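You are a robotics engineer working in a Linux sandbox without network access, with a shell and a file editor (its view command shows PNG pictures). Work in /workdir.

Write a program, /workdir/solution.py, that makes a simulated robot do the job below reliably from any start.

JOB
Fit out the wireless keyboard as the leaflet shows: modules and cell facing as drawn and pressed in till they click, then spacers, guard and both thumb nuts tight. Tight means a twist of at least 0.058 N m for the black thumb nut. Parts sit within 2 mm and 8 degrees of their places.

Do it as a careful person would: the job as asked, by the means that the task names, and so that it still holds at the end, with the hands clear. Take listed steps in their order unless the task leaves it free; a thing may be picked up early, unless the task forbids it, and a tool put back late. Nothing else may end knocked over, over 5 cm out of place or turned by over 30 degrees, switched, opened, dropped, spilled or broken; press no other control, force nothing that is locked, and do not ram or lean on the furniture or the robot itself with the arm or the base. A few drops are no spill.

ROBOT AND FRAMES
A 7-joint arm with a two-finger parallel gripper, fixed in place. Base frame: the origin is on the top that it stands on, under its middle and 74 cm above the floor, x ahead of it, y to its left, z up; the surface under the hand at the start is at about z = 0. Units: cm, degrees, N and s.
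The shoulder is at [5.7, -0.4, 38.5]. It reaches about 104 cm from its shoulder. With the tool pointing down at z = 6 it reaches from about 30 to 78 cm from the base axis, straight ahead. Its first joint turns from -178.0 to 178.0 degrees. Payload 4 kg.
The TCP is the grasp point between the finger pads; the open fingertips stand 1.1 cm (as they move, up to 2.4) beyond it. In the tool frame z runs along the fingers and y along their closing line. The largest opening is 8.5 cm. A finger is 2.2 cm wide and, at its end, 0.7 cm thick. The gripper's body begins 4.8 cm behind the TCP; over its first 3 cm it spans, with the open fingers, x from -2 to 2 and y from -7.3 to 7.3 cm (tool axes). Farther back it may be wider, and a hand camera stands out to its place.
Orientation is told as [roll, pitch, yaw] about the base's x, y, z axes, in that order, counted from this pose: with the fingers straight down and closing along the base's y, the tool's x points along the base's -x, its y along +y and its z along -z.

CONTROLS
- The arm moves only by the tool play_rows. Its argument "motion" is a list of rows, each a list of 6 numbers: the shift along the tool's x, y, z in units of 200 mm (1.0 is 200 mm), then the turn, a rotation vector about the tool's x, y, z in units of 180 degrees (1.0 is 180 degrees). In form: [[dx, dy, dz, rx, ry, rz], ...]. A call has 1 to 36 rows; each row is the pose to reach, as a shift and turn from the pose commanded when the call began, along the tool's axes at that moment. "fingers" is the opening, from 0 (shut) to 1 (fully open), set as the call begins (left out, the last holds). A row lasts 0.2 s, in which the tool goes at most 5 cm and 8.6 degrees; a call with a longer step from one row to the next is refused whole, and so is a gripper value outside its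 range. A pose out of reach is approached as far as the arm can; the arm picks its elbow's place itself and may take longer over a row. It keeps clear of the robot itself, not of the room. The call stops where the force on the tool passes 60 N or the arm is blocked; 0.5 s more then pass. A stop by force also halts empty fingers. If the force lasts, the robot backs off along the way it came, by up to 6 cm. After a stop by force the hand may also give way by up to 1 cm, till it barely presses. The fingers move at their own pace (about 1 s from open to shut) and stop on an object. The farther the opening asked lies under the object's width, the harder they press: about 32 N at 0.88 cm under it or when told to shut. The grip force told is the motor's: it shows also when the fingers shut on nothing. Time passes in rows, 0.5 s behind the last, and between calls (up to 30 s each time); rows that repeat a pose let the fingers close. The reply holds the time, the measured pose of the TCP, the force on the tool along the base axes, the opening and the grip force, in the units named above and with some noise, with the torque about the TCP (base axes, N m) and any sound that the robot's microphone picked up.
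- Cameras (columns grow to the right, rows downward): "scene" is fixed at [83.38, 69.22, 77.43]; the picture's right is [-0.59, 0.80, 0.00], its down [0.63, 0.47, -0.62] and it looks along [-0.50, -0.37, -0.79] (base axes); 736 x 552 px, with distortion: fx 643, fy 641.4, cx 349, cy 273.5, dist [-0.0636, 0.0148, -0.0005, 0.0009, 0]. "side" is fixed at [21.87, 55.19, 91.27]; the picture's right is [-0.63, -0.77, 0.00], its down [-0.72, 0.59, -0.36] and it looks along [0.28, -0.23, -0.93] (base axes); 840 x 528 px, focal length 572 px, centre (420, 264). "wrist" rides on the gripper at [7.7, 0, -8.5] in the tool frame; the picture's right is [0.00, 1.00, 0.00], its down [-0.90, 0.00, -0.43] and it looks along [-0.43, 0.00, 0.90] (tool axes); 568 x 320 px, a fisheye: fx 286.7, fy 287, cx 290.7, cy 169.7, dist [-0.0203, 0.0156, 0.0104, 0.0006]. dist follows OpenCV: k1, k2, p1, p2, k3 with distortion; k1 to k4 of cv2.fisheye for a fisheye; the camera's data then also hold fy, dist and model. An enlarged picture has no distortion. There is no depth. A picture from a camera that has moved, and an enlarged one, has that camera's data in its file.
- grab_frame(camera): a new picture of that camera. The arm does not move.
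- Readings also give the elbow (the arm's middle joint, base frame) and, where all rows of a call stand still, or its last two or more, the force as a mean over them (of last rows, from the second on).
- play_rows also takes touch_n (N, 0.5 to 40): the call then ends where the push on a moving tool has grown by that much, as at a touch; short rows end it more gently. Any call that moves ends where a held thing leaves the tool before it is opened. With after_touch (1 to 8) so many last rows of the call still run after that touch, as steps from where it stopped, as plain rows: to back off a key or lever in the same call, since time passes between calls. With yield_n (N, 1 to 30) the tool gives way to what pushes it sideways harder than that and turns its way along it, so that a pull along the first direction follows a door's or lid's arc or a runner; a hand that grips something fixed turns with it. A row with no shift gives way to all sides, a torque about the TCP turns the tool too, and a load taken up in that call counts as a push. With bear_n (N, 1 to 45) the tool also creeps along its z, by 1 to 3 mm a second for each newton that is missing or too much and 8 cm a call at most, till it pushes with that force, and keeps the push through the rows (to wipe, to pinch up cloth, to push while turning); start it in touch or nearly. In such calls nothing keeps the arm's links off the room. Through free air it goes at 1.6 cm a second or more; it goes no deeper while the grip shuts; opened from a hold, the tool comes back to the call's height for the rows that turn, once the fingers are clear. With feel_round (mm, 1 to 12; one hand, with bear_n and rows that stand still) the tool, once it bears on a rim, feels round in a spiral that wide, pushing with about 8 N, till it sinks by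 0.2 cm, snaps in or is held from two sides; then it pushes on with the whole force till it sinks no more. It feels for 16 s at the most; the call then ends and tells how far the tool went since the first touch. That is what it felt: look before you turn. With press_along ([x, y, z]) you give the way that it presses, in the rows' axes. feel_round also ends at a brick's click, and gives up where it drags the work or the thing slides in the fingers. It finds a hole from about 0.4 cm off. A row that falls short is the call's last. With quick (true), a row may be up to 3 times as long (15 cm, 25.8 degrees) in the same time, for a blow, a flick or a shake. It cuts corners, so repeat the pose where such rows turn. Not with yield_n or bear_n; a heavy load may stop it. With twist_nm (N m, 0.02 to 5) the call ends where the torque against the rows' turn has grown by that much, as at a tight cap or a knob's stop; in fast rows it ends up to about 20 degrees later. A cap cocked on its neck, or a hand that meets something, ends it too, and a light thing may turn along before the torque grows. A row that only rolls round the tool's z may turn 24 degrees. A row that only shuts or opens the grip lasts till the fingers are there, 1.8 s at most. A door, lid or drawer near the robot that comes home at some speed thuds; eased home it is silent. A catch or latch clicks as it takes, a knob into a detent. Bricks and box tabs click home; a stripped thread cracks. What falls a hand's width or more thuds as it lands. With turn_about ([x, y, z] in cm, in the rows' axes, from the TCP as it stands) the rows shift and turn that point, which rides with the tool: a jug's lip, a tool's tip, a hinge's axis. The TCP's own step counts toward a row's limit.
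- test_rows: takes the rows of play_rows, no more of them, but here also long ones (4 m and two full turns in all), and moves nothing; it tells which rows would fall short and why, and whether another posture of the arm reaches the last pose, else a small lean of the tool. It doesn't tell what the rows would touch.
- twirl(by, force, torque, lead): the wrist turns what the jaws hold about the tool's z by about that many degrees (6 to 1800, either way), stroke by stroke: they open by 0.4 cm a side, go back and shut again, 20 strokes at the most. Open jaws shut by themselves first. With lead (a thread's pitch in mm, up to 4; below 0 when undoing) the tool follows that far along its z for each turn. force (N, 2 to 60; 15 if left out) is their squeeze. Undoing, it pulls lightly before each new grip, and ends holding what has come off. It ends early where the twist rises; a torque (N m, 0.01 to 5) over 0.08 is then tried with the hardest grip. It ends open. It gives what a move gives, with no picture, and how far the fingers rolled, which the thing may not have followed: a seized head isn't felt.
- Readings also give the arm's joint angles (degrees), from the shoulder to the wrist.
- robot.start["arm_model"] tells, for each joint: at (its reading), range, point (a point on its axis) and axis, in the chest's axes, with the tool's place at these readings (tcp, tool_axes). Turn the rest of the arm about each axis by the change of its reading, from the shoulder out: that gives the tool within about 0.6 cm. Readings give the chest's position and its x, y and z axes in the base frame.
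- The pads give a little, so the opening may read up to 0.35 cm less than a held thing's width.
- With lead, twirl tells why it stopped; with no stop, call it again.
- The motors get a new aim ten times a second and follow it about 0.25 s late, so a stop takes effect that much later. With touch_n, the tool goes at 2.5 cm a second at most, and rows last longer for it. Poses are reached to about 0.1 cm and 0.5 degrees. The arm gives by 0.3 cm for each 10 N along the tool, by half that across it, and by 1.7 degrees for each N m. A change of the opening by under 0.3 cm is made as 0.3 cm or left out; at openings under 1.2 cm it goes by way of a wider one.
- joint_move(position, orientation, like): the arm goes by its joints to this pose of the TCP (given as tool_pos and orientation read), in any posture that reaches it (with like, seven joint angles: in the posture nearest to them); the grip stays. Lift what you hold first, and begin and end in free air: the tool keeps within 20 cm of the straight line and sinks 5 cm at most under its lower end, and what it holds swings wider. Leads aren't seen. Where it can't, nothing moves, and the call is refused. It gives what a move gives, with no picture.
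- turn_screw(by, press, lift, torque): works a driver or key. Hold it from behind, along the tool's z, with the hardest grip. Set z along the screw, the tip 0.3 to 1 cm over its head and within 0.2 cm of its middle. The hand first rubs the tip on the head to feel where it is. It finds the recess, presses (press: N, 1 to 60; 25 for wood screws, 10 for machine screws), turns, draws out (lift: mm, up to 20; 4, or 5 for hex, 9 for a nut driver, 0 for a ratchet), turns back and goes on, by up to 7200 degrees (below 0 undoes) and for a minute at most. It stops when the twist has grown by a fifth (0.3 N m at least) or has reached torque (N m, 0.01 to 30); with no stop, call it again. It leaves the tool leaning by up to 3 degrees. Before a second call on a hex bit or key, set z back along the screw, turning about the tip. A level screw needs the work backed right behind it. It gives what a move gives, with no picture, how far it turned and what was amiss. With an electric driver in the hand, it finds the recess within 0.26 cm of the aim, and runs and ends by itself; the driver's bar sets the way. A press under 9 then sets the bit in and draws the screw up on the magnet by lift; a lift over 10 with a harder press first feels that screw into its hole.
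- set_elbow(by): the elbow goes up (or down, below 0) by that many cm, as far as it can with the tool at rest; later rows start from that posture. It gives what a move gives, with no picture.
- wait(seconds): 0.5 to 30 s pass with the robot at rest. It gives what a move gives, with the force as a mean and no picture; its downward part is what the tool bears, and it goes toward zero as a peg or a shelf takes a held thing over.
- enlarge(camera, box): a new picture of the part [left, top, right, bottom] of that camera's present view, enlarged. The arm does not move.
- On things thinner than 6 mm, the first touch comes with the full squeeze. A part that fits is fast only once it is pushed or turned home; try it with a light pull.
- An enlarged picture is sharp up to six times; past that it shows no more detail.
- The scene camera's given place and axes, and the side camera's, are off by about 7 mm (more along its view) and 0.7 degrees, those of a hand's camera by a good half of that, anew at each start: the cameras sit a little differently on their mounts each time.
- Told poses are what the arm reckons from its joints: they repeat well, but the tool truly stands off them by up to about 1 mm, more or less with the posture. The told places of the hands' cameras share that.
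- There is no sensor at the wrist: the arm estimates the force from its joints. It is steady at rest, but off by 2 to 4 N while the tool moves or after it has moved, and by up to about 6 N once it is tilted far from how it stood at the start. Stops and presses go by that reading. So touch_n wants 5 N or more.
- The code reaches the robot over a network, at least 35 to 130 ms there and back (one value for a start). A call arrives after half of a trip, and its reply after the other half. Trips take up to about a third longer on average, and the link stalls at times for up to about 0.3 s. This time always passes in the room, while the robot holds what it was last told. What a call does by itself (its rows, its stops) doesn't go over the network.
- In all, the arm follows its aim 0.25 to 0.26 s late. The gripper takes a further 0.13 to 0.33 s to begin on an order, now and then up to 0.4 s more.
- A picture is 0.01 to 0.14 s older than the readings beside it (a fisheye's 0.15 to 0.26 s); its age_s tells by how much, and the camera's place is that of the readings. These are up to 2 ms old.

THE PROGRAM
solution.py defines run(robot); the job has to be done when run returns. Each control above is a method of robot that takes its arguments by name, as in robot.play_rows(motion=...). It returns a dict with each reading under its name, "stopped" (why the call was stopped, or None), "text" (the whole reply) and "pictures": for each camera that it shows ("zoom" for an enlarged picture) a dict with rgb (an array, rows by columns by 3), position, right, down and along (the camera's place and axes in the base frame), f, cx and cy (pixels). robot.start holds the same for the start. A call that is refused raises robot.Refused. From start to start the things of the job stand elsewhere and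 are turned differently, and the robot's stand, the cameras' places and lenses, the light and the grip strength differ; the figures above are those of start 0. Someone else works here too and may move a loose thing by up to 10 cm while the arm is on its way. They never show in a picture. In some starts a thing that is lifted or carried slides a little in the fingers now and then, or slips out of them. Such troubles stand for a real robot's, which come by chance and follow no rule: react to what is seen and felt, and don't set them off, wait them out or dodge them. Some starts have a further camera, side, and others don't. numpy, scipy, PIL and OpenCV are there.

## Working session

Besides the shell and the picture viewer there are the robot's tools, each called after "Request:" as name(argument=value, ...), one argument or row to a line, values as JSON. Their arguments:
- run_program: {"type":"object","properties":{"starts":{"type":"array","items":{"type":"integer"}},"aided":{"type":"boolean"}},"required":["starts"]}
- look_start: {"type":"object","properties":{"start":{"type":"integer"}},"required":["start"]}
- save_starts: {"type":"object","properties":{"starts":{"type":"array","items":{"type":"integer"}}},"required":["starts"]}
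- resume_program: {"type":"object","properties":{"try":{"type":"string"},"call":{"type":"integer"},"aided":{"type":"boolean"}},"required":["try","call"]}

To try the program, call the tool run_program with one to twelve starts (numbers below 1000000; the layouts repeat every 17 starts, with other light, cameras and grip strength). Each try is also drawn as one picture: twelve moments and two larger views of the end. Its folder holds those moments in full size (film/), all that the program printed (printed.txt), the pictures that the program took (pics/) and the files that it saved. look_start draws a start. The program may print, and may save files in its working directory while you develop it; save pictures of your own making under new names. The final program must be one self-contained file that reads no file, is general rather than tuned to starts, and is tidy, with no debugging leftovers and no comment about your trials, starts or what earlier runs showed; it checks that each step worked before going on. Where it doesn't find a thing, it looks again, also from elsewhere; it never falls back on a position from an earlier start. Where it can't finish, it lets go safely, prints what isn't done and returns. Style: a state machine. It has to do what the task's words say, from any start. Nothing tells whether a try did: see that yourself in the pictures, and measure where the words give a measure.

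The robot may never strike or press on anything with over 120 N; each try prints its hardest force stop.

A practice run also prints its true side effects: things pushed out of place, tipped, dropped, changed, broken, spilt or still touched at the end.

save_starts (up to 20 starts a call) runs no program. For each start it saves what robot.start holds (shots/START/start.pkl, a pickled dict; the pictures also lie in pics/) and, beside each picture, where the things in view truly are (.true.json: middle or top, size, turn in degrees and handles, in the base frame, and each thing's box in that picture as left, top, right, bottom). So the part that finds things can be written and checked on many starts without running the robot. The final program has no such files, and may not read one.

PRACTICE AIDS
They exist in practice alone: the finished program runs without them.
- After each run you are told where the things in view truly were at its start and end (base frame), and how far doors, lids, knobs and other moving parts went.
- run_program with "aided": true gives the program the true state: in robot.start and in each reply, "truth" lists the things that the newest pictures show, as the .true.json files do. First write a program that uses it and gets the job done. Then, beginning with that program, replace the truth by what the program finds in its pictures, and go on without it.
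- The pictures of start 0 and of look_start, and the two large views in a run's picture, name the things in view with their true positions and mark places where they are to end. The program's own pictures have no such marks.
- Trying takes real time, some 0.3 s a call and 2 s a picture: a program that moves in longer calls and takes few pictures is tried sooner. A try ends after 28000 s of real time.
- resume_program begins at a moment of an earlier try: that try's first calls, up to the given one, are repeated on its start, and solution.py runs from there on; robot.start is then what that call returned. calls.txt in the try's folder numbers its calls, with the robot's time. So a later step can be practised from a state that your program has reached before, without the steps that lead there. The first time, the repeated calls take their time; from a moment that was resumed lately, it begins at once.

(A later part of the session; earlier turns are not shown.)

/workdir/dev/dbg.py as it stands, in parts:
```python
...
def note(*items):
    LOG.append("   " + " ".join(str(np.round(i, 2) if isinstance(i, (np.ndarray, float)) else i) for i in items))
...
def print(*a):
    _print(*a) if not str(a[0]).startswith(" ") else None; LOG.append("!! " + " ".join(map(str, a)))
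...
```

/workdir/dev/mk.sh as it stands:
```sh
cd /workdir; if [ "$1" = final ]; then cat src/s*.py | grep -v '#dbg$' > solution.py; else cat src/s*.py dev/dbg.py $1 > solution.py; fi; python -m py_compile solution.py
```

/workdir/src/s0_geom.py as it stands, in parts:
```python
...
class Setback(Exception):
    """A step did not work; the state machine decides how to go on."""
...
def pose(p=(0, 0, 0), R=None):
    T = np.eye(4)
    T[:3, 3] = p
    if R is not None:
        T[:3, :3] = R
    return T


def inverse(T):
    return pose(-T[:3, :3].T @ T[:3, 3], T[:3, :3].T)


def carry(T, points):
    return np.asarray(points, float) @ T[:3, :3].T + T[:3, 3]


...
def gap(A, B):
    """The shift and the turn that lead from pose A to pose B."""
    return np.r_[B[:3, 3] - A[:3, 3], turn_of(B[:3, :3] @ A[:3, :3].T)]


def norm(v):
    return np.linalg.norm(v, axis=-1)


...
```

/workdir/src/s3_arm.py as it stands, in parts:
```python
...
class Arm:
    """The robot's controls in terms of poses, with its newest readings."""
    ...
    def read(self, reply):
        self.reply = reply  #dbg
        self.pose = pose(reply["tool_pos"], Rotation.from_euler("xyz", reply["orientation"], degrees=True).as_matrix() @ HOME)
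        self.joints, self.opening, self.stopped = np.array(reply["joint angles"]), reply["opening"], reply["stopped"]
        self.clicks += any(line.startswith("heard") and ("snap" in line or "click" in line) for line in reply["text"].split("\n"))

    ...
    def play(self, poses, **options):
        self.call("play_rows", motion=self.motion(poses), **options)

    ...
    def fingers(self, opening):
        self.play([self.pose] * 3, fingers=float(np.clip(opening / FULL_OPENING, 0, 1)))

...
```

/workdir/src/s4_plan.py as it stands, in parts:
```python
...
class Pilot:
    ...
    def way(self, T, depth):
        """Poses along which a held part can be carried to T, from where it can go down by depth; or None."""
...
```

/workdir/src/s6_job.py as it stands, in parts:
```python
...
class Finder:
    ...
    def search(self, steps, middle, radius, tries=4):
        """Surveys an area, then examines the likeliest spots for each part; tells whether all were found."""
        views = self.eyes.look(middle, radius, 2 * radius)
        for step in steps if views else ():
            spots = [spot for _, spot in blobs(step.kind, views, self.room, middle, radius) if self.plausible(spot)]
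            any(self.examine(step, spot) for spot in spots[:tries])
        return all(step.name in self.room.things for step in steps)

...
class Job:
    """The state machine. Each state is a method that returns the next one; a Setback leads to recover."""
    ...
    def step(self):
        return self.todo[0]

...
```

```bash
cd /workdir && grep -v "== \[\|held support\|keyboard support\|hover support\|test [0-9]" runs/062_start210/log.txt | sed 's/ (pic [0-9]*)//2g' | cut -c1-170
```

```text
!! DROP 0 6.5 0 0
!! bring: test drop
   examine guard: credit 33.14 support 0.94 tilt 179 yaw -90 [31.74 40.05  1.87] 2
   grasp width 5.4 open 6.5 lean 1 work 0.0 cost 0.63 (pic 3)
   shut 5.4 24.6 (pic 4)
   touch True landing 0 [ 0.    0.07  0.04 -0.19  0.14  0.24]
   stands support 0.83 [0.03 0.04 0.02 0.1  0.32 0.25]
!! SEATED
   grasp width 5.4 open 6.5 lean 0 work 0.0 cost 0.07 (pic 9)
   shut 5.4 25.1 (pic 10)
!! DROP 1 5 4 3
!! bring: test drop
   examine guard: credit 24.29 support 0.84 tilt 175 yaw -92 [33.03 41.03  2.11] 2
   grasp width 5.4 open 6.5 lean 7 work 1.0 cost 2.02 (pic 14)
   shut 5.4 24.7 (pic 15)
   lay work 1.0 then 0.00 lean 5 [0.   8.5  1.85] 1 (pic 16)
   examine guard: credit 29.99 support 0.81 tilt 180 yaw 90 [29.67 40.09  1.82] 1
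   grasp width 5.4 open 6.5 lean 0 work 0.0 cost 0.01 (pic 20)
   shut 5.4 24.9 (pic 21)
   touch True landing 0 [-0.02  0.06 -0.03  0.3  -0.22 -0.15]
   stands support 0.81 [-0.01  0.04  0.04  0.18  0.34 -0.04]
!! SEATED
   grasp width 5.4 open 6.5 lean 0 work 0.0 cost 0.07 (pic 26)
   shut 5.4 24.6 (pic 27)
!! DROP -1 3.5 -5 0
!! bring: test drop
   examine guard: credit 15.62 support 0.68 tilt 19 yaw 86 [33.84 38.95  2.51] 2
   grasp width 5.4 open 6.5 lean 19 work 0.0 cost 0.53 (pic 31)
   shut 5.4 25.0 (pic 32)
   touch True landing 0 [ 0.    0.06 -0.02  0.08  0.04 -0.09]
   stands support 0.86 [-0.02  0.02  0.03  0.04  0.42  0.01]
!! SEATED
   grasp width 5.4 open 6.5 lean 0 work 0.0 cost 0.07 (pic 37)
   shut 5.4 24.4 (pic 38)
!! DROP 0.5 2 0 -5
!! bring: test drop
   examine guard: credit 10.53 support 0.62 tilt 34 yaw 89 [34.35 40.58  2.61] 2
   shove from [ 0.44 -0.12  5.63] [ 0.03  1.   -0.  ]
   shoved [0.15 7.01 0.  ] [0.2, -1.3, -0.4] None (pic 42)
   examine guard: credit 26.46 support 0.68 tilt 180 yaw 90 [30.16 40.59  1.86] 2
   grasp width 5.4 open 6.5 lean 0 work 0.0 cost 0.11 (pic 46)
   shut 5.4 24.7 (pic 47)
   touch True landing 0 [0.03 0.06 0.12 0.14 0.14 0.17]
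   stands support 0.82 [0.02 0.06 0.04 0.2  0.39 0.11]
!! SEATED
   grasp width 5.4 open 6.5 lean 0 work 0.0 cost 0.07 (pic 52)
   shut 5.4 24.9 (pic 53)
!! DROP 0 0.9 3 0
!! bring: test drop
   examine guard: credit 10.44 support 0.61 tilt 150 yaw 90 [34.24 39.33  2.42] 2
   shove from [-3.7  -0.11  5.34] [-0.  1. -0.]
   shoved [-0.    6.98 -0.07] [-0.3, -1.9, -2.1] None (pic 57)
   examine guard: credit 29.04 support 0.74 tilt 180 yaw -90 [30.11 39.35  1.83] 2
   grasp width 5.4 open 6.5 lean 0 work 0.0 cost 0.08 (pic 61)
   shut 5.4 24.4 (pic 62)
   touch True landing 0 [ 0.02  0.06  0.01 -0.01 -0.21 -0.19]
   stands support 0.82 [ 0.03  0.07  0.05  0.29  0.25 -0.07]
!! SEATED
   grasp width 5.4 open 6.5 lean 0 work 0.0 cost 0.07 (pic 67)
   shut 5.4 25.0 (pic 68)
!! DROP 0.4 -0.3 0 0
!! bring: test drop
   examine guard: credit 14.71 support 0.65 tilt 160 yaw -96 [33.77 40.3   2.5 ] 2
   grasp width 5.4 open 6.5 lean 20 work 0.0 cost 0.51 (pic 72)
   shut 5.4 24.9 (pic 73)
   touch True landing 0 [ 0.03  0.02  0.04 -0.56 -0.13  0.11]
   stands support 0.81 [-0.02 -0.04  0.06  0.13  0.33 -0.15]
!! SEATED
   grasp width 5.4 open 6.5 lean 0 work 0.0 cost 0.07 (pic 78)
   shut 5.4 24.8 (pic 79)
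!! DROP 0.5 -0.7 0 6
!! bring: test drop
   examine guard: credit 15.75 support 0.63 tilt 33 yaw 90 [40.54 40.34  4.23] 2
   grasp width 5.0 open 6.1 lean 2 work 1.0 cost 3.43 (pic 83)
   shut 4.08 1.5
!! pick: the fingers did not close on the guard as planned
   examine guard: credit 15.12 support 0.61 tilt 37 yaw 91 [40.55 40.46  4.37] 1
   shove from [0.43 1.29 7.51] [-0. -1.  0.]
   shoved [-0.02 -5.63  0.07] [-0.1, -2.4, -1.0] stopped in row 33: the force on the tool changed by as much as was asked; the commanded pose now lies on the row's line, 
   examine guard: credit 6.91 support 0.65 tilt 123 yaw 90 [43.21 40.44  4.48] 2
   shove from [ 0.42 -8.21  8.26] [-0.  1. -0.]
   shoved [0.01 7.05 0.02] [2.8, -0.1, -1.1] None (pic 91)
   examine guard: credit 16.48 support 0.73 tilt 145 yaw -90 [40.61 40.79  4.26] 2
   grasp width 5.0 open 6.1 lean 2 work 1.0 cost 2.96 (pic 95)
   shut 4.0 0.1
!! pick: the fingers did not close on the guard as planned
   examine guard: credit 14.04 support 0.72 tilt 53 yaw 91 [40.92 40.76  4.55] 1
   shove from [0.68 0.37 8.23] [ 0.02 -1.    0.  ]
   shoved [ 0.11 -6.95  0.02] [-0.4, -1.5, -0.6] None (pic 99)
   examine guard: credit 20.65 support 0.81 tilt 28 yaw 95 [43.51 40.88  4.47] 2
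   grasp width 5.3 open 6.4 lean 31 work 1.0 cost 2.47 (pic 103)
   shut 5.32 24.5 (pic 104)
   lay work 1.0 then 0.01 lean 21 [-0.    8.5   1.85] 1 (pic 105)
   examine guard: credit 30.87 support 0.82 tilt 0 yaw -90 [29.36 40.11  1.82] 1
   grasp width 5.4 open 6.5 lean 0 work 0.0 cost 0.61 (pic 109)
   shut 5.4 24.7 (pic 110)
   touch True landing 0 [-0.01  0.05  0.8   0.5   0.1  -0.1 ]
   felt round [-0.06 -0.04 -0.11]  tool's z of: [260.0, -180.0]
the tool went since the first touch: [-0.15, -0.1, -0.14]
chest position: [0.0, 0.01, 38.49]
chest axes: [[1.0, 0.0, 0.0001], [0.0, 1.0, 0.0001], [-0.0001, -0.0001, 1.0]]
!! set_down: the hand did not arrive
   examine guard: credit 24.85 support 0.77 tilt 0 yaw 90 [38.71 40.03  4.34] 1
!! The keyboard is fitted out.
```

```bash
cd /workdir && cat > dev/x_drops.py <<'EOF'

_bring, _trace = Job.bring, Arm.trace
DROPPED=set()
def bring(self):
    if self.step.name in DROPPED: return _bring(self)
    dice=np.random.default_rng(int(abs(self.arm.joints.sum())*1000)); job=self
    def trace(arm,way):
        Arm.trace=_trace; DROPPED.add(job.step.name)
        length=np.cumsum([norm(gap(a,b)[:3]) for a,b in zip([arm.pose]+way,way)])
        k=max(1,min(len(way)-1,int(np.searchsorted(length,length[-1]-dice.uniform(0,min(13,length[-1]))))))
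        arm.trace(way[:k]); note("DROP",job.step.name,carry(inverse(job.kit),(arm.pose@job.held)[:3,3]))
        arm.play([way[k-1],way[k-1]]+way[k:k+2],fingers=(job.width+0.6)/8.5); arm.fingers(job.shut)
        raise Setback("test drop")
    Arm.trace=trace
    try: return _bring(self)
    finally: Arm.trace=_trace
Job.bring=bring
EOF
cat > dev/dsum.py <<'EOF'
import sys,glob,re
for d in sorted(glob.glob(f'/workdir/runs/{int(sys.argv[1]):03d}_*')):
    try: s=open(d+'/log.txt').read()
    except: print(d,'no log'); continue
    print('##',d.split('/')[-1],s.strip().split('\n')[-1],'snaps',s.count('heard: snap'),'FAULT'*('FAULT' in s))
    for part in re.split(r'(?=   == \[\d+\] call \d+ begin_step)',s)[1:]:
        m=re.match(r'   == \[(\d+)\] call \d+ begin_step (.*) t=',part)
        bad=[l[3:70] for l in part.split('\n') if l.startswith('!! ') and 'test drop' not in l and 'heard' not in l and 'fitted out' not in l]
        picks=len(re.findall(r'\d+ pick ',part)); drop=re.search(r'DROP.*(\[.*?\])',part)
        if len(bad)>1 or picks>5: print(f'   [{m[1]}] {m[2]} picks {picks} drop {drop and drop[1]}:', '; '.join(f'{bad.count(b)}x {b}' for b in dict.fromkeys(bad)))
EOF
sh dev/mk.sh dev/x_drops.py
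```

```text
(no output)
```

Request:
run_program(
  starts=[0,1,2,3,4,5,6,7,8,9,10,11],
  aided=true,
)

```text
start 0: the program ran to its end; ended at 1005 s after 553 calls; force stops 0; side effects: none; picture: runs/063_start0/film.png
truly, at the start (base frame, cm): clear guard plate middle [45.0, 24.7, 1.9], turned 180.0 degrees; brass spacer middle [31.9, 31.4, 2.0], turned -162.0 degrees; brass spacer middle [31.8, 38.6, 2.0], turned -14.0 degrees; blue controller module middle [65.9, 43.3, 1.6], turned 28.0 degrees; red radio module middle [61.1, 24.4, 1.6], turned -95.0 degrees; purple display module middle [66.6, 18.6, 0.6], turned 94.0 degrees; green cell middle [58.6, 32.2, 1.7], turned -168.0 degrees; black thumb nut middle [21.4, 44.3, 1.7], turned -78.0 degrees; black thumb nut middle [32.2, 35.1, 1.7], turned 78.0 degrees; leaflet middle [45.2, 6.6, 13.3], turned -176.0 degrees; green kit board middle [45.0, 33.2, 1.0], turned 180.0 degrees
truly, at the end (base frame, cm): clear guard plate middle [45.0, 24.7, 1.9], turned -180.0 degrees; brass spacer middle [31.9, 31.4, 2.0], turned -162.0 degrees; brass spacer middle [31.8, 38.6, 2.0], turned -14.0 degrees; blue controller module middle [30.4, 26.6, 1.6], turned 180.0 degrees; red radio module middle [61.1, 24.4, 1.6], turned -95.0 degrees; purple display module middle [66.6, 18.6, 0.6], turned 94.0 degrees; green cell middle [58.6, 32.2, 1.7], turned -168.0 degrees; black thumb nut middle [21.4, 44.3, 1.7], turned -78.0 degrees; black thumb nut middle [32.2, 35.1, 1.7], turned 78.0 degrees; wireless keyboard middle [46.2, 37.1, 3.8], turned 179.0 degrees; green kit board middle [45.0, 33.2, 1.0], turned -180.0 degrees; leaflet middle [45.2, 6.6, 13.3], turned -176.0 degrees
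bring: test drop
set_down: the blue module did not go into its place
set_down: the blue module did not go into its place
set_down: the blue module did not go into its place
set_down: the blue module did not go into its place
set_down: the blue module did not go into its place
set_down: the blue module did not go into its place
Not done: blue module, red module, purple module, cell, left spacer, right spacer, guard, left thumb nut, right thumb nut

start 1: the program ran to its end; ended at 1709 s after 820 calls; force stops 0; side effects: none; picture: runs/063_start1/film.png
truly, at the start (base frame, cm): clear guard plate middle [45.0, 24.7, 1.9], turned 180.0 degrees; brass spacer middle [27.9, 22.9, 2.0], turned 25.0 degrees; brass spacer middle [20.6, 41.6, 2.0], turned 60.0 degrees; blue controller module middle [65.1, 42.6, 1.6], turned -6.0 degrees; red radio module middle [59.3, 23.9, 1.6], turned 10.0 degrees; purple display module middle [70.6, 41.0, 1.6], turned 88.0 degrees; green cell middle [59.4, 36.9, 1.7], turned 11.0 degrees; black thumb nut middle [29.1, 43.0, 1.7], turned 169.0 degrees; black thumb nut middle [21.6, 32.4, 1.7], turned 159.0 degrees; leaflet middle [53.6, 6.2, 13.3], turned -171.0 degrees
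truly, at the end (base frame, cm): clear guard plate middle [45.3, 24.2, 1.9], turned -178.0 degrees; brass spacer middle [27.9, 22.9, 2.0], turned 25.0 degrees; brass spacer middle [20.5, 41.6, 2.0], turned 60.0 degrees; blue controller module middle [45.8, 29.9, 3.9], turned 164.0 degrees; red radio module middle [42.1, 31.0, 3.8], turned 165.0 degrees; purple display module middle [38.5, 32.0, 3.7], turned 164.0 degrees; green cell middle [51.7, 28.6, 4.0], turned 92.0 degrees; black thumb nut middle [29.0, 43.0, 1.7], turned 169.0 degrees; black thumb nut middle [21.6, 32.4, 1.7], turned 159.0 degrees; wireless keyboard middle [45.3, 33.8, 3.8], turned 164.0 degrees; green kit board middle [45.0, 33.2, 1.0], turned -180.0 degrees; leaflet middle [53.6, 6.2, 13.3], turned -171.0 degrees
bring: test drop
bring: test drop
bring: test drop
bring: test drop
pick: the fingers did not close on the cell as planned
pick: the fingers did not close on the cell as planned
pick: the fingers did not close on the cell as planned
pick: the fingers did not close on the cell as planned
pick: the fingers did not close on the cell as planned
pick: the fingers did not close on the cell as planned
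pick: the fingers did not close on the cell as planned
pick: the cell has left the fingers
lay_down: stopped in row 7: the arm was blocked; the commanded pose is now the measured one
lay_down: stopped in row 7: the arm was blocked; the commanded pose is now the measured one
finish: stopped in row 8: the arm was blocked; the commanded pose is now the measured one
Not done: cell, left spacer, right spacer, guard, left thumb nut, right thumb nut

start 2: the program ran to its end; ended at 2082 s after 997 calls; force stops 0; side effects: none; picture: runs/063_start2/film.png
truly, at the start (base frame, cm): clear guard plate middle [49.3, 14.4, 1.9], turned 45.0 degrees; brass spacer middle [56.1, 28.6, 0.5], turned 21.0 degrees; brass spacer middle [80.4, 17.6, 2.0], turned 76.0 degrees; blue controller module middle [38.3, -6.3, 1.6], turned 161.0 degrees; red radio module middle [52.7, -13.8, 0.6], turned 138.0 degrees; purple display module middle [44.6, -6.9, 1.6], turned 55.0 degrees; green cell middle [45.8, -0.8, 1.7], turned -146.0 degrees; black thumb nut middle [67.2, 31.1, 1.7], turned -34.0 degrees; black thumb nut middle [69.8, 25.0, 1.7], turned -58.0 degrees; leaflet middle [37.0, 27.3, 13.3], turned 43.0 degrees; green kit board middle [55.3, 8.4, 1.0], turned 45.0 degrees; wireless keyboard middle [58.3, 5.4, 3.0], turned 45.0 degrees
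truly, at the end (base frame, cm): clear guard plate middle [55.8, 7.9, 4.3], turned 45.0 degrees; brass spacer middle [49.1, 1.3, 3.2], turned -136.0 degrees; brass spacer middle [62.5, 14.6, 3.2], turned 105.0 degrees; blue controller module middle [54.6, 6.8, 3.0], turned 45.0 degrees; red radio module middle [57.4, 9.6, 2.9], turned 45.0 degrees; purple display module middle [60.0, 12.2, 2.9], turned 45.0 degrees; green cell middle [51.6, 3.9, 3.1], turned -135.0 degrees; black thumb nut middle [62.4, 14.6, 5.1], turned -98.0 degrees; black thumb nut middle [49.1, 1.3, 5.1], turned -91.0 degrees; wireless keyboard middle [58.3, 5.4, 3.0], turned 45.0 degrees; green kit board middle [55.3, 8.4, 1.0], turned 45.0 degrees; leaflet middle [37.0, 27.3, 13.3], turned 43.0 degrees
bring: stopped in row 9: the held thing left the tool; the commanded pose is now the measured one
bring: test drop
bring: test drop
bring: test drop
pick: stopped in row 6: the held thing left the tool; the commanded pose is now the measured one
bring: test drop
bring: test drop
bring: test drop
bring: test drop
bring: test drop
The keyboard is fitted out.

start 3: the program ran to its end; ended at 2348 s after 1036 calls; force stops 0; side effects: none; picture: runs/063_start3/film.png
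truly, at the start (base frame, cm): clear guard plate middle [45.0, 24.7, 1.9], turned 180.0 degrees; brass spacer middle [30.2, 43.6, 2.0], turned -84.0 degrees; brass spacer middle [32.7, 30.2, 2.0], turned 75.0 degrees; blue controller module middle [66.5, 43.7, 1.6], turned 13.0 degrees; red radio module middle [66.5, 26.6, 1.6], turned 127.0 degrees; purple display module middle [67.1, 34.2, 1.6], turned -102.0 degrees; green cell middle [60.1, 42.8, 1.7], turned -130.0 degrees; black thumb nut middle [24.4, 33.9, 1.7], turned -14.0 degrees; black thumb nut middle [20.9, 33.6, 1.7], turned 41.0 degrees; leaflet middle [51.7, 7.6, 13.3], turned -176.0 degrees
truly, at the end (base frame, cm): clear guard plate middle [45.0, 33.8, 4.3], turned -180.0 degrees; brass spacer middle [35.6, 33.7, 3.2], turned -60.0 degrees; brass spacer middle [54.4, 33.8, 3.2], turned 60.0 degrees; blue controller module middle [46.6, 33.7, 3.0], turned 180.0 degrees; red radio module middle [42.7, 33.8, 2.9], turned -180.0 degrees; purple display module middle [39.0, 33.8, 2.9], turned -180.0 degrees; green cell middle [50.8, 33.8, 3.1], turned 0.0 degrees; black thumb nut middle [35.6, 33.7, 5.1], turned -65.0 degrees; black thumb nut middle [54.4, 33.8, 5.1], turned 9.0 degrees; wireless keyboard middle [45.0, 37.4, 3.0], turned -180.0 degrees; green kit board middle [45.0, 33.2, 1.0], turned -180.0 degrees; leaflet middle [51.7, 7.6, 13.3], turned -176.0 degrees
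bring: test drop
bring: test drop
pick: the fingers did not close on the red module as planned
bring: test drop
pick: the purple module has left the fingers
bring: test drop
bring: test drop
pick: the fingers did not close on the left spacer as planned
bring: test drop
bring: test drop
bring: test drop
bring: test drop
The keyboard is fitted out.

start 4: the program ran to its end; ended at 1906 s after 892 calls; force stops 0; side effects: none; picture: runs/063_start4/film.png
truly, at the start (base frame, cm): clear guard plate middle [49.3, 14.4, 1.9], turned 45.0 degrees; brass spacer middle [74.2, 18.0, 2.0], turned 69.0 degrees; brass spacer middle [67.3, 16.0, 2.0], turned -175.0 degrees; blue controller module middle [32.9, 1.1, 1.6], turned -7.0 degrees; red radio module middle [45.7, -13.9, 1.6], turned 49.0 degrees; purple display module middle [40.4, -19.8, 0.6], turned -98.0 degrees; green cell middle [46.6, -5.4, 1.7], turned -64.0 degrees; black thumb nut middle [75.5, 23.1, 1.7], turned -21.0 degrees; black thumb nut middle [71.1, 25.0, 1.7], turned 65.0 degrees; leaflet middle [45.5, 33.9, 13.3], turned 39.0 degrees
truly, at the end (base frame, cm): clear guard plate middle [55.8, 7.9, 4.3], turned 45.0 degrees; brass spacer middle [49.0, 1.3, 3.2], turned 43.0 degrees; brass spacer middle [62.4, 14.6, 3.2], turned 45.0 degrees; blue controller module middle [54.5, 6.8, 3.0], turned 45.0 degrees; red radio module middle [57.3, 9.5, 2.9], turned 46.0 degrees; purple display module middle [59.9, 12.2, 2.9], turned 45.0 degrees; green cell middle [51.6, 3.8, 3.1], turned -135.0 degrees; black thumb nut middle [49.0, 1.3, 5.1], turned -65.0 degrees; black thumb nut middle [62.3, 14.6, 5.1], turned 14.0 degrees; wireless keyboard middle [58.2, 5.4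, 3.0], turned 45.0 degrees; green kit board middle [55.3, 8.4, 1.0], turned 45.0 degrees; leaflet middle [45.5, 33.9, 13.3], turned 39.0 degrees
bring: test drop
bring: test drop
bring: test drop
bring: test drop
bring: test drop
bring: test drop
bring: test drop
bring: test drop
bring: test drop
The keyboard is fitted out.

start 5: the program ran to its end; ended at 1360 s after 701 calls; force stops 0; side effects: none; picture: runs/063_start5/film.png
truly, at the start (base frame, cm): clear guard plate middle [49.3, 14.4, 1.9], turned 45.0 degrees; brass spacer middle [61.7, 32.0, 1.1], turned 171.0 degrees; brass spacer middle [73.5, 13.0, 2.0], turned 27.0 degrees; blue controller module middle [41.3, -2.4, 1.6], turned -127.0 degrees; red radio module middle [39.1, 2.8, 1.6], turned -81.0 degrees; purple display module middle [30.8, 1.6, 1.0], turned -92.0 degrees; green cell middle [45.8, -6.9, 1.7], turned 45.0 degrees; black thumb nut middle [68.2, 22.6, 1.7], turned 153.0 degrees; black thumb nut middle [68.9, 12.7, 1.7], turned -41.0 degrees; wireless keyboard middle [58.3, 5.4, 3.0], turned 45.0 degrees; green kit board middle [55.3, 8.4, 1.0], turned 45.0 degrees
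truly, at the end (base frame, cm): clear guard plate middle [49.3, 14.4, 1.9], turned 45.0 degrees; brass spacer middle [61.6, 33.1, 0.5], turned 97.0 degrees; brass spacer middle [73.5, 13.0, 2.0], turned 27.0 degrees; blue controller module middle [54.6, 6.9, 3.0], turned 45.0 degrees; red radio module middle [57.4, 9.6, 2.9], turned 45.0 degrees; purple display module middle [60.0, 12.2, 2.9], turned 45.0 degrees; green cell middle [59.8, 23.4, 1.7], turned 30.0 degrees; black thumb nut middle [68.2, 22.6, 1.7], turned 153.0 degrees; black thumb nut middle [68.9, 12.8, 1.7], turned -41.0 degrees; wireless keyboard middle [58.3, 5.4, 3.0], turned 45.0 degrees; green kit board middle [55.3, 8.4, 1.0], turned 45.0 degrees; leaflet middle [43.5, 32.6, 13.3], turned 42.0 degrees
bring: test drop
bring: test drop
bring: test drop
bring: test drop
pick: the fingers did not close on the cell as planned
pick: the fingers did not close on the cell as planned
pick: the fingers did not close on the cell as planned
pick: the fingers did not close on the cell as planned
pick: the fingers did not close on the cell as planned
pick: the fingers did not close on the cell as planned
pick: the fingers did not close on the cell as planned
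Not done: cell, left spacer, right spacer, guard, left thumb nut, right thumb nut

start 6: the program ran to its end; ended at 2206 s after 1023 calls; force stops 0; side effects: none; picture: runs/063_start6/film.png
truly, at the start (base frame, cm): clear guard plate middle [29.7, 40.0, 1.9], turned 90.0 degrees; brass spacer middle [37.4, 58.0, 2.0], turned -144.0 degrees; brass spacer middle [26.0, 64.3, 1.0], turned -140.0 degrees; blue controller module middle [47.6, 18.2, 1.6], turned 38.0 degrees; red radio module middle [34.7, 25.1, 1.6], turned 151.0 degrees; purple display module middle [26.9, 22.1, 1.6], turned 53.0 degrees; green cell middle [42.2, 22.5, 1.7], turned 90.0 degrees; black thumb nut middle [34.2, 53.1, 1.7], turned -143.0 degrees; black thumb nut middle [30.2, 59.7, 1.7], turned 63.0 degrees
truly, at the end (base frame, cm): clear guard plate middle [38.8, 40.0, 4.3], turned 90.0 degrees; brass spacer middle [38.8, 30.6, 3.2], turned -91.0 degrees; brass spacer middle [38.7, 49.4, 3.2], turned 90.0 degrees; blue controller module middle [38.7, 38.4, 3.0], turned 90.0 degrees; red radio module middle [38.8, 42.3, 2.9], turned 90.0 degrees; purple display module middle [38.8, 46.0, 2.9], turned 90.0 degrees; green cell middle [38.8, 34.2, 3.1], turned 90.0 degrees; black thumb nut middle [38.8, 49.4, 5.1], turned 159.0 degrees; black thumb nut middle [38.7, 30.6, 5.1], turned -158.0 degrees; wireless keyboard middle [42.4, 40.0, 3.0], turned 90.0 degrees; green kit board middle [38.2, 40.0, 1.0], turned 90.0 degrees; leaflet middle [11.5, 42.4, 13.3], turned 86.0 degrees
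bring: test drop
lay_down: stopped in row 17: the held thing left the tool; the commanded pose is now the measured one
bring: test drop
pick: the red module was not made out between the fingers
bring: test drop
bring: test drop
bring: stopped in row 7: the held thing left the tool; the commanded pose is now the measured one
bring: test drop
bring: test drop
pick: the guard has left the fingers
bring: stopped in row 5: the held thing left the tool; the commanded pose is now the measured one
bring: test drop
bring: test drop
The keyboard is fitted out.

start 7: the program ran to its end; ended at 2193 s after 1107 calls; force stops 0; side effects: none; picture: runs/063_start7/film.png
truly, at the start (base frame, cm): clear guard plate middle [24.7, 45.0, 1.9], turned 90.0 degrees; brass spacer middle [43.0, 61.8, 2.0], turned -100.0 degrees; brass spacer middle [45.6, 70.0, 1.0], turned -52.0 degrees; blue controller module middle [19.2, 29.9, 0.5], turned 170.0 degrees; red radio module middle [43.2, 25.3, 1.6], turned 80.0 degrees; purple display module middle [26.9, 31.1, 1.6], turned -166.0 degrees; green cell middle [42.0, 29.8, 1.7], turned -86.0 degrees; black thumb nut middle [20.2, 67.9, 0.8], turned -90.0 degrees; black thumb nut middle [23.2, 62.1, 1.7], turned -14.0 degrees; wireless keyboard middle [37.4, 45.0, 3.0], turned 90.0 degrees; green kit board middle [33.2, 45.0, 1.0], turned 90.0 degrees
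truly, at the end (base frame, cm): clear guard plate middle [24.7, 45.0, 1.9], turned 90.0 degrees; brass spacer middle [43.0, 61.8, 2.0], turned -100.0 degrees; brass spacer middle [45.6, 70.0, 1.0], turned -52.0 degrees; blue controller module middle [32.9, 43.5, 3.6], turned 89.0 degrees; red radio module middle [33.0, 47.4, 3.5], turned 90.0 degrees; purple display module middle [33.1, 51.1, 3.5], turned 90.0 degrees; green cell middle [25.7, 59.3, 1.7], turned -90.0 degrees; black thumb nut middle [20.2, 67.9, 0.8], turned -90.0 degrees; black thumb nut middle [32.2, 58.9, 1.7], turned -21.0 degrees; wireless keyboard middle [36.6, 45.0, 3.4], turned 89.0 degrees; green kit board middle [33.2, 45.0, 1.0], turned 90.0 degrees; leaflet middle [7.3, 48.2, 13.3], turned 92.0 degrees
bring: test drop
lay_down: the place to lay the part down is not free
bring: test drop
bring: test drop
bring: test drop
set_down: the cell did not go into its place
set_down: the cell did not go into its place
set_down: the cell did not go into its place
set_down: the cell did not go into its place
set_down: the cell did not go into its place
set_down: the cell did not go into its place
Not done: cell, left spacer, right spacer, guard, left thumb nut, right thumb nut

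start 8: the program ran to its end; ended at 2078 s after 994 calls; force stops 0; side effects: none; picture: runs/063_start8/film.png
truly, at the start (base frame, cm): clear guard plate middle [49.3, 14.4, 1.9], turned 45.0 degrees; brass spacer middle [75.7, 14.8, 2.0], turned -135.0 degrees; brass spacer middle [64.1, 27.8, 2.0], turned -148.0 degrees; blue controller module middle [45.6, -11.6, 1.6], turned 62.0 degrees; red radio module middle [37.3, 6.1, 1.6], turned 57.0 degrees; purple display module middle [32.7, -11.1, 0.6], turned -136.0 degrees; green cell middle [44.8, -1.8, 1.7], turned -56.0 degrees; black thumb nut middle [78.7, 17.5, 1.7], turned -159.0 degrees; black thumb nut middle [69.2, 20.0, 1.7], turned -40.0 degrees; wireless keyboard middle [58.3, 5.4, 3.0], turned 45.0 degrees; green kit board middle [55.3, 8.4, 1.0], turned 45.0 degrees; leaflet middle [36.5, 27.6, 13.3], turned 43.0 degrees
truly, at the end (base frame, cm): clear guard plate middle [51.3, 12.5, 1.7], turned 45.0 degrees; brass spacer middle [49.0, 1.3, 3.2], turned -135.0 degrees; brass spacer middle [62.3, 14.6, 3.2], turned 46.0 degrees; blue controller module middle [54.5, 6.8, 3.0], turned 45.0 degrees; red radio module middle [57.2, 9.5, 3.4], turned 46.0 degrees; purple display module middle [59.9, 12.2, 2.9], turned 45.0 degrees; green cell middle [51.6, 3.8, 3.1], turned 45.0 degrees; black thumb nut middle [78.7, 17.5, 1.7], turned -159.0 degrees; black thumb nut middle [69.2, 20.0, 1.7], turned -40.0 degrees; wireless keyboard middle [58.2, 5.4, 3.0], turned 45.0 degrees; green kit board middle [55.3, 8.4, 1.0], turned 45.0 degrees; leaflet middle [36.5, 27.6, 13.3], turned 43.0 degrees
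bring: test drop
bring: test drop
bring: stopped in row 10: the held thing left the tool; the commanded pose is now the measured one
bring: test drop
bring: test drop
bring: test drop
bring: test drop
bring: test drop
pick: the fingers did not close on the guard as planned
pick: there is no room to grip the guard
pick: there is no room to grip the guard
pick: there is no room to grip the guard
pick: there is no room to grip the guard
pick: there is no room to grip the guard
pick: there is no room to grip the guard
pick: there is no room to grip the guard
pick: there is no room to grip the guard
pick: there is no room to grip the guard
Not done: guard, left thumb nut, right thumb nut

start 9: the program ran to its end; ended at 2452 s after 1252 calls; force stops 0; side effects: none; picture: runs/063_start9/film.png
truly, at the start (base frame, cm): clear guard plate middle [45.0, 24.7, 1.9], turned 180.0 degrees; brass spacer middle [21.2, 28.2, 2.0], turned 138.0 degrees; brass spacer middle [32.4, 34.0, 2.0], turned -135.0 degrees; blue controller module middle [63.7, 22.0, 1.6], turned 62.0 degrees; red radio module middle [68.7, 30.3, 1.7], turned -44.0 degrees; purple display module middle [68.6, 47.4, 0.6], turned 89.0 degrees; green cell middle [60.8, 36.3, 1.7], turned 123.0 degrees; black thumb nut middle [24.0, 22.5, 1.7], turned 122.0 degrees; black thumb nut middle [29.0, 38.0, 1.7], turned 105.0 degrees; leaflet middle [52.8, 6.6, 13.3], turned -180.0 degrees; green kit board middle [45.0, 33.2, 1.0], turned 180.0 degrees; wireless keyboard middle [45.0, 37.4, 3.0], turned 180.0 degrees
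truly, at the end (base frame, cm): clear guard plate middle [45.1, 27.8, 1.9], turned -179.0 degrees; brass spacer middle [35.6, 33.8, 3.2], turned 120.0 degrees; brass spacer middle [54.5, 33.9, 3.2], turned -1.0 degrees; blue controller module middle [46.6, 33.8, 3.0], turned -180.0 degrees; red radio module middle [42.7, 33.8, 2.9], turned -180.0 degrees; purple display module middle [39.0, 33.9, 2.9], turned -180.0 degrees; green cell middle [50.8, 33.9, 3.1], turned 0.0 degrees; black thumb nut middle [24.0, 22.5, 1.7], turned 122.0 degrees; black thumb nut middle [29.0, 38.0, 1.7], turned 105.0 degrees; wireless keyboard middle [45.0, 37.4, 3.0], turned -180.0 degrees; green kit board middle [45.0, 33.2, 1.0], turned -180.0 degrees; leaflet middle [52.8, 6.6, 13.3], turned -180.0 degrees
bring: test drop
bring: stopped in row 17: the held thing left the tool; the commanded pose is now the measured one
lay_down: the place to lay the part down is not free
bring: test drop
lay_down: stopped in row 24: the held thing left the tool; the commanded pose is now the measured one
bring: test drop
bring: test drop
pick: stopped in row 6: the held thing left the tool; the commanded pose is now the measured one
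pick: stopped in row 4: the held thing left the tool; the commanded pose is now the measured one
lay_down: stopped in row 11: the held thing left the tool; the commanded pose is now the measured one
pick: the left spacer was not made out between the fingers
pick: the right spacer is not where it was
bring: test drop
bring: test drop
pick: the fingers did not close on the guard as planned
pick: the fingers did not close on the guard as planned
pick: the fingers did not close on the guard as planned
pick: the fingers did not close on the guard as planned
pick: the fingers did not close on the guard as planned
pick: the fingers did not close on the guard as planned
pick: the fingers did not close on the guard as planned
pick: the fingers did not close on the guard as planned
pick: the fingers did not close on the guard as planned
pick: the fingers did not close on the guard as planned
Not done: guard, left thumb nut, right thumb nut

start 10: the program ran to its end; ended at 2151 s after 1005 calls; force stops 0; side effects: none; picture: runs/063_start10/film.png
truly, at the start (base frame, cm): clear guard plate middle [49.3, 14.4, 1.9], turned 45.0 degrees; brass spacer middle [58.1, 24.1, 2.0], turned 107.0 degrees; brass spacer middle [65.0, 26.8, 2.0], turned 55.0 degrees; blue controller module middle [48.7, -19.0, 0.5], turned -85.0 degrees; red radio module middle [42.6, -8.2, 1.6], turned -145.0 degrees; purple display module middle [29.0, 2.4, 0.6], turned -34.0 degrees; green cell middle [51.1, -7.8, 1.7], turned 162.0 degrees; black thumb nut middle [62.0, 20.4, 1.7], turned -168.0 degrees; black thumb nut middle [71.9, 22.6, 1.7], turned 27.0 degrees; leaflet middle [34.8, 25.0, 13.3], turned 49.0 degrees; green kit board middle [55.3, 8.4, 1.0],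 turned 45.0 degrees; wireless keyboard middle [58.3, 5.4, 3.0], turned 45.0 degrees
truly, at the end (base frame, cm): clear guard plate middle [55.7, 7.9, 4.3], turned 45.0 degrees; brass spacer middle [62.4, 14.6, 3.2], turned 105.0 degrees; brass spacer middle [49.1, 1.3, 3.2], turned 105.0 degrees; blue controller module middle [54.6, 6.9, 3.0], turned 45.0 degrees; red radio module middle [57.3, 9.6, 2.9], turned 45.0 degrees; purple display module middle [60.0, 12.2, 2.9], turned 45.0 degrees; green cell middle [51.6, 3.9, 3.1], turned -135.0 degrees; black thumb nut middle [62.4, 14.6, 5.1], turned 180.0 degrees; black thumb nut middle [49.1, 1.3, 5.1], turned -3.0 degrees; wireless keyboard middle [58.2, 5.4, 3.0], turned 45.0 degrees; green kit board middle [55.3, 8.4, 1.0], turned 45.0 degrees; leaflet middle [34.9, 25.3, 13.3], turned 49.0 degrees
bring: test drop
bring: test drop
bring: test drop
bring: test drop
pick: the fingers did not close on the cell as planned
pick: the fingers did not close on the cell as planned
pick: the cell was not made out between the fingers
bring: stopped in row 4: the held thing left the tool; the commanded pose is now the measured one
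bring: test drop
bring: test drop
bring: test drop
bring: test drop
The keyboard is fitted out.

start 11: the program ran to its end; ended at 2049 s after 954 calls; force stops 0; side effects: none; picture: runs/063_start11/film.png
truly, at the start (base frame, cm): clear guard plate middle [45.7, 17.9, 1.9], turned 45.0 degrees; brass spacer middle [54.7, 29.7, 2.0], turned -49.0 degrees; brass spacer middle [57.8, 33.2, 2.0], turned -144.0 degrees; blue controller module middle [31.2, -4.6, 1.6], turned 11.0 degrees; red radio module middle [30.4, 5.4, 1.6], turned 77.0 degrees; purple display module middle [51.0, -8.0, 0.6], turned -87.0 degrees; green cell middle [39.5, 1.4, 1.7], turned 79.0 degrees; black thumb nut middle [59.0, 26.7, 1.7], turned 167.0 degrees; black thumb nut middle [60.2, 21.6, 1.7], turned -2.0 degrees; wireless keyboard middle [54.7, 8.9, 3.0], turned 45.0 degrees; green kit board middle [51.8, 11.9, 1.0], turned 45.0 degrees; leaflet middle [37.8, 36.0, 13.3], turned 44.0 degrees
truly, at the end (base frame, cm): clear guard plate middle [52.2, 11.5, 4.3], turned 45.0 degrees; brass spacer middle [58.8, 18.2, 3.2], turned -76.0 degrees; brass spacer middle [45.5, 4.8, 3.2], turned -136.0 degrees; blue controller module middle [51.0, 10.4, 3.0], turned 45.0 degrees; red radio module middle [53.8, 13.1, 2.9], turned 45.0 degrees; purple display module middle [56.4, 15.7, 2.9], turned 45.0 degrees; green cell middle [48.1, 7.4, 3.1], turned -135.0 degrees; black thumb nut middle [45.5, 4.9, 5.1], turned 117.0 degrees; black thumb nut middle [58.8, 18.2, 5.1], turned -54.0 degrees; wireless keyboard middle [54.7, 9.0, 3.0], turned 45.0 degrees; green kit board middle [51.8, 11.9, 1.0], turned 45.0 degrees; leaflet middle [37.8, 36.0, 13.3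], turned 44.0 degrees
bring: test drop
bring: test drop
pick: the red module was not made out between the fingers
bring: test drop
bring: test drop
bring: stopped in row 6: the held thing left the tool; the commanded pose is now the measured one
bring: test drop
bring: test drop
bring: test drop
pick: stopped in row 5: the held thing left the tool; the commanded pose is now the measured one
bring: test drop
bring: test drop
The keyboard is fitted out.
```

```bash
cd /workdir; python dev/dsum.py 63
```

```text
## 063_start0 !! Not done: blue module, red module, purple module, cell, left spacer, right spacer, guard, left thumb nut, right thumb nut snaps 0 
   [3] blue module picks 15 drop [ 0.33 -0.52  8.8 ]: 6x set_down: the blue module did not go into its place; 1x Not done: blue module, red module, purple module, cell, left spacer
## 063_start1 !! Not done: cell, left spacer, right spacer, guard, left thumb nut, right thumb nut snaps 3 
   [57] cell picks 9 drop [-9.1   0.02  7.89]: 7x pick: the fingers did not close on the cell as planned; 1x pick: the cell has left the fingers; 2x lay_down: stopped in row 7: the arm was blocked; the commanded pose; 1x finish: stopped in row 8: the arm was blocked; the commanded pose i; 1x Not done: cell, left spacer, right spacer, guard, left thumb nut, r
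## 063_start10 !! The keyboard is fitted out. snaps 4 
   [60] cell picks 5 drop [-9.   -0.05  7.78]: 2x pick: the fingers did not close on the cell as planned; 1x pick: the cell was not made out between the fingers
## 063_start11 !! The keyboard is fitted out. snaps 4 
## 063_start2 !! The keyboard is fitted out. snaps 4 
   [63] left spacer picks 6 drop [ 0.41 -0.03  9.59]: 1x pick: stopped in row 6: the held thing left the tool; the commanded
## 063_start3 !! The keyboard is fitted out. snaps 4 
   [3] blue module picks 6 drop [-8.68  0.25  8.77]: 
## 063_start4 !! The keyboard is fitted out. snaps 4 
## 063_start5 !! Not done: cell, left spacer, right spacer, guard, left thumb nut, right thumb nut snaps 3 
   [48] cell picks 15 drop [-7.38 -0.35  7.82]: 7x pick: the fingers did not close on the cell as planned; 1x Not done: cell, left spacer, right spacer, guard, left thumb nut, r
## 063_start6 !! The keyboard is fitted out. snaps 4 
   [96] guard picks 5 drop [0.02 6.64 5.98]: 1x pick: the guard has left the fingers; 1x bring: stopped in row 5: the held thing left the tool; the commande
## 063_start7 !! Not done: cell, left spacer, right spacer, guard, left thumb nut, right thumb nut snaps 3 
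   [3] blue module picks 8 drop [10.04  0.51  8.82]: 1x lay_down: the place to lay the part down is not free
   [71] cell picks 15 drop [-9.07 -0.1   7.8 ]: 6x set_down: the cell did not go into its place; 1x Not done: cell, left spacer, right spacer, guard, left thumb nut, r
## 063_start8 !! Not done: guard, left thumb nut, right thumb nut snaps 4 
   [18] red module picks 7 drop [ 0.48 -0.46  8.74]: 1x bring: stopped in row 10: the held thing left the tool; the command
   [104] guard picks 11 drop [0.1  6.7  6.05]: 1x pick: the fingers did not close on the guard as planned; 9x pick: there is no room to grip the guard; 1x Not done: guard, left thumb nut, right thumb nut
## 063_start9 !! Not done: guard, left thumb nut, right thumb nut snaps 4 
   [24] red module picks 4 drop None: 1x bring: stopped in row 17: the held thing left the tool; the command; 1x lay_down: the place to lay the part down is not free
   [81] left spacer picks 7 drop [2.29 0.05 9.69]: 1x pick: stopped in row 6: the held thing left the tool; the commanded; 1x pick: stopped in row 4: the held thing left the tool; the commanded; 1x lay_down: stopped in row 11: the held thing left the tool; the comm; 1x pick: the left spacer was not made out between the fingers
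   [126] guard picks 11 drop [0.02 4.88 6.72]: 10x pick: the fingers did not close on the guard as planned; 1x Not done: guard, left thumb nut, right thumb nut
```

```bash
cd /workdir && ls && wc -l src/* && cat dev/mk.sh && cat dev/x_drops.py
```

```text
__pycache__
dev
pics
runs
shots
solution.py
src
src_old
start0
v
   191 src/s0_geom.py
   110 src/s1_models.py
   386 src/s2_vision.py
   202 src/s3_arm.py
   436 src/s4_plan.py
   144 src/s5_eyes.py
   530 src/s6_job.py
  1999 total
cd /workdir; if [ "$1" = final ]; then cat src/s*.py | grep -v '#dbg$' > solution.py; else cat src/s*.py dev/dbg.py $1 > solution.py; fi; python -m py_compile solution.py

_bring, _trace = Job.bring, Arm.trace
DROPPED=set()
def bring(self):
    if self.step.name in DROPPED: return _bring(self)
    dice=np.random.default_rng(int(abs(self.arm.joints.sum())*1000)); job=self
    def trace(arm,way):
        Arm.trace=_trace; DROPPED.add(job.step.name)
        length=np.cumsum([norm(gap(a,b)[:3]) for a,b in zip([arm.pose]+way,way)])
        k=max(1,min(len(way)-1,int(np.searchsorted(length,length[-1]-dice.uniform(0,min(13,length[-1]))))))
        arm.trace(way[:k]); note("DROP",job.step.name,carry(inverse(job.kit),(arm.pose@job.held)[:3,3]))
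        arm.play([way[k-1],way[k-1]]+way[k:k+2],fingers=(job.width+0.6)/8.5); arm.fingers(job.shut)
        raise Setback("test drop")
    Arm.trace=trace
    try: return _bring(self)
    finally: Arm.trace=_trace
Job.bring=bring
```

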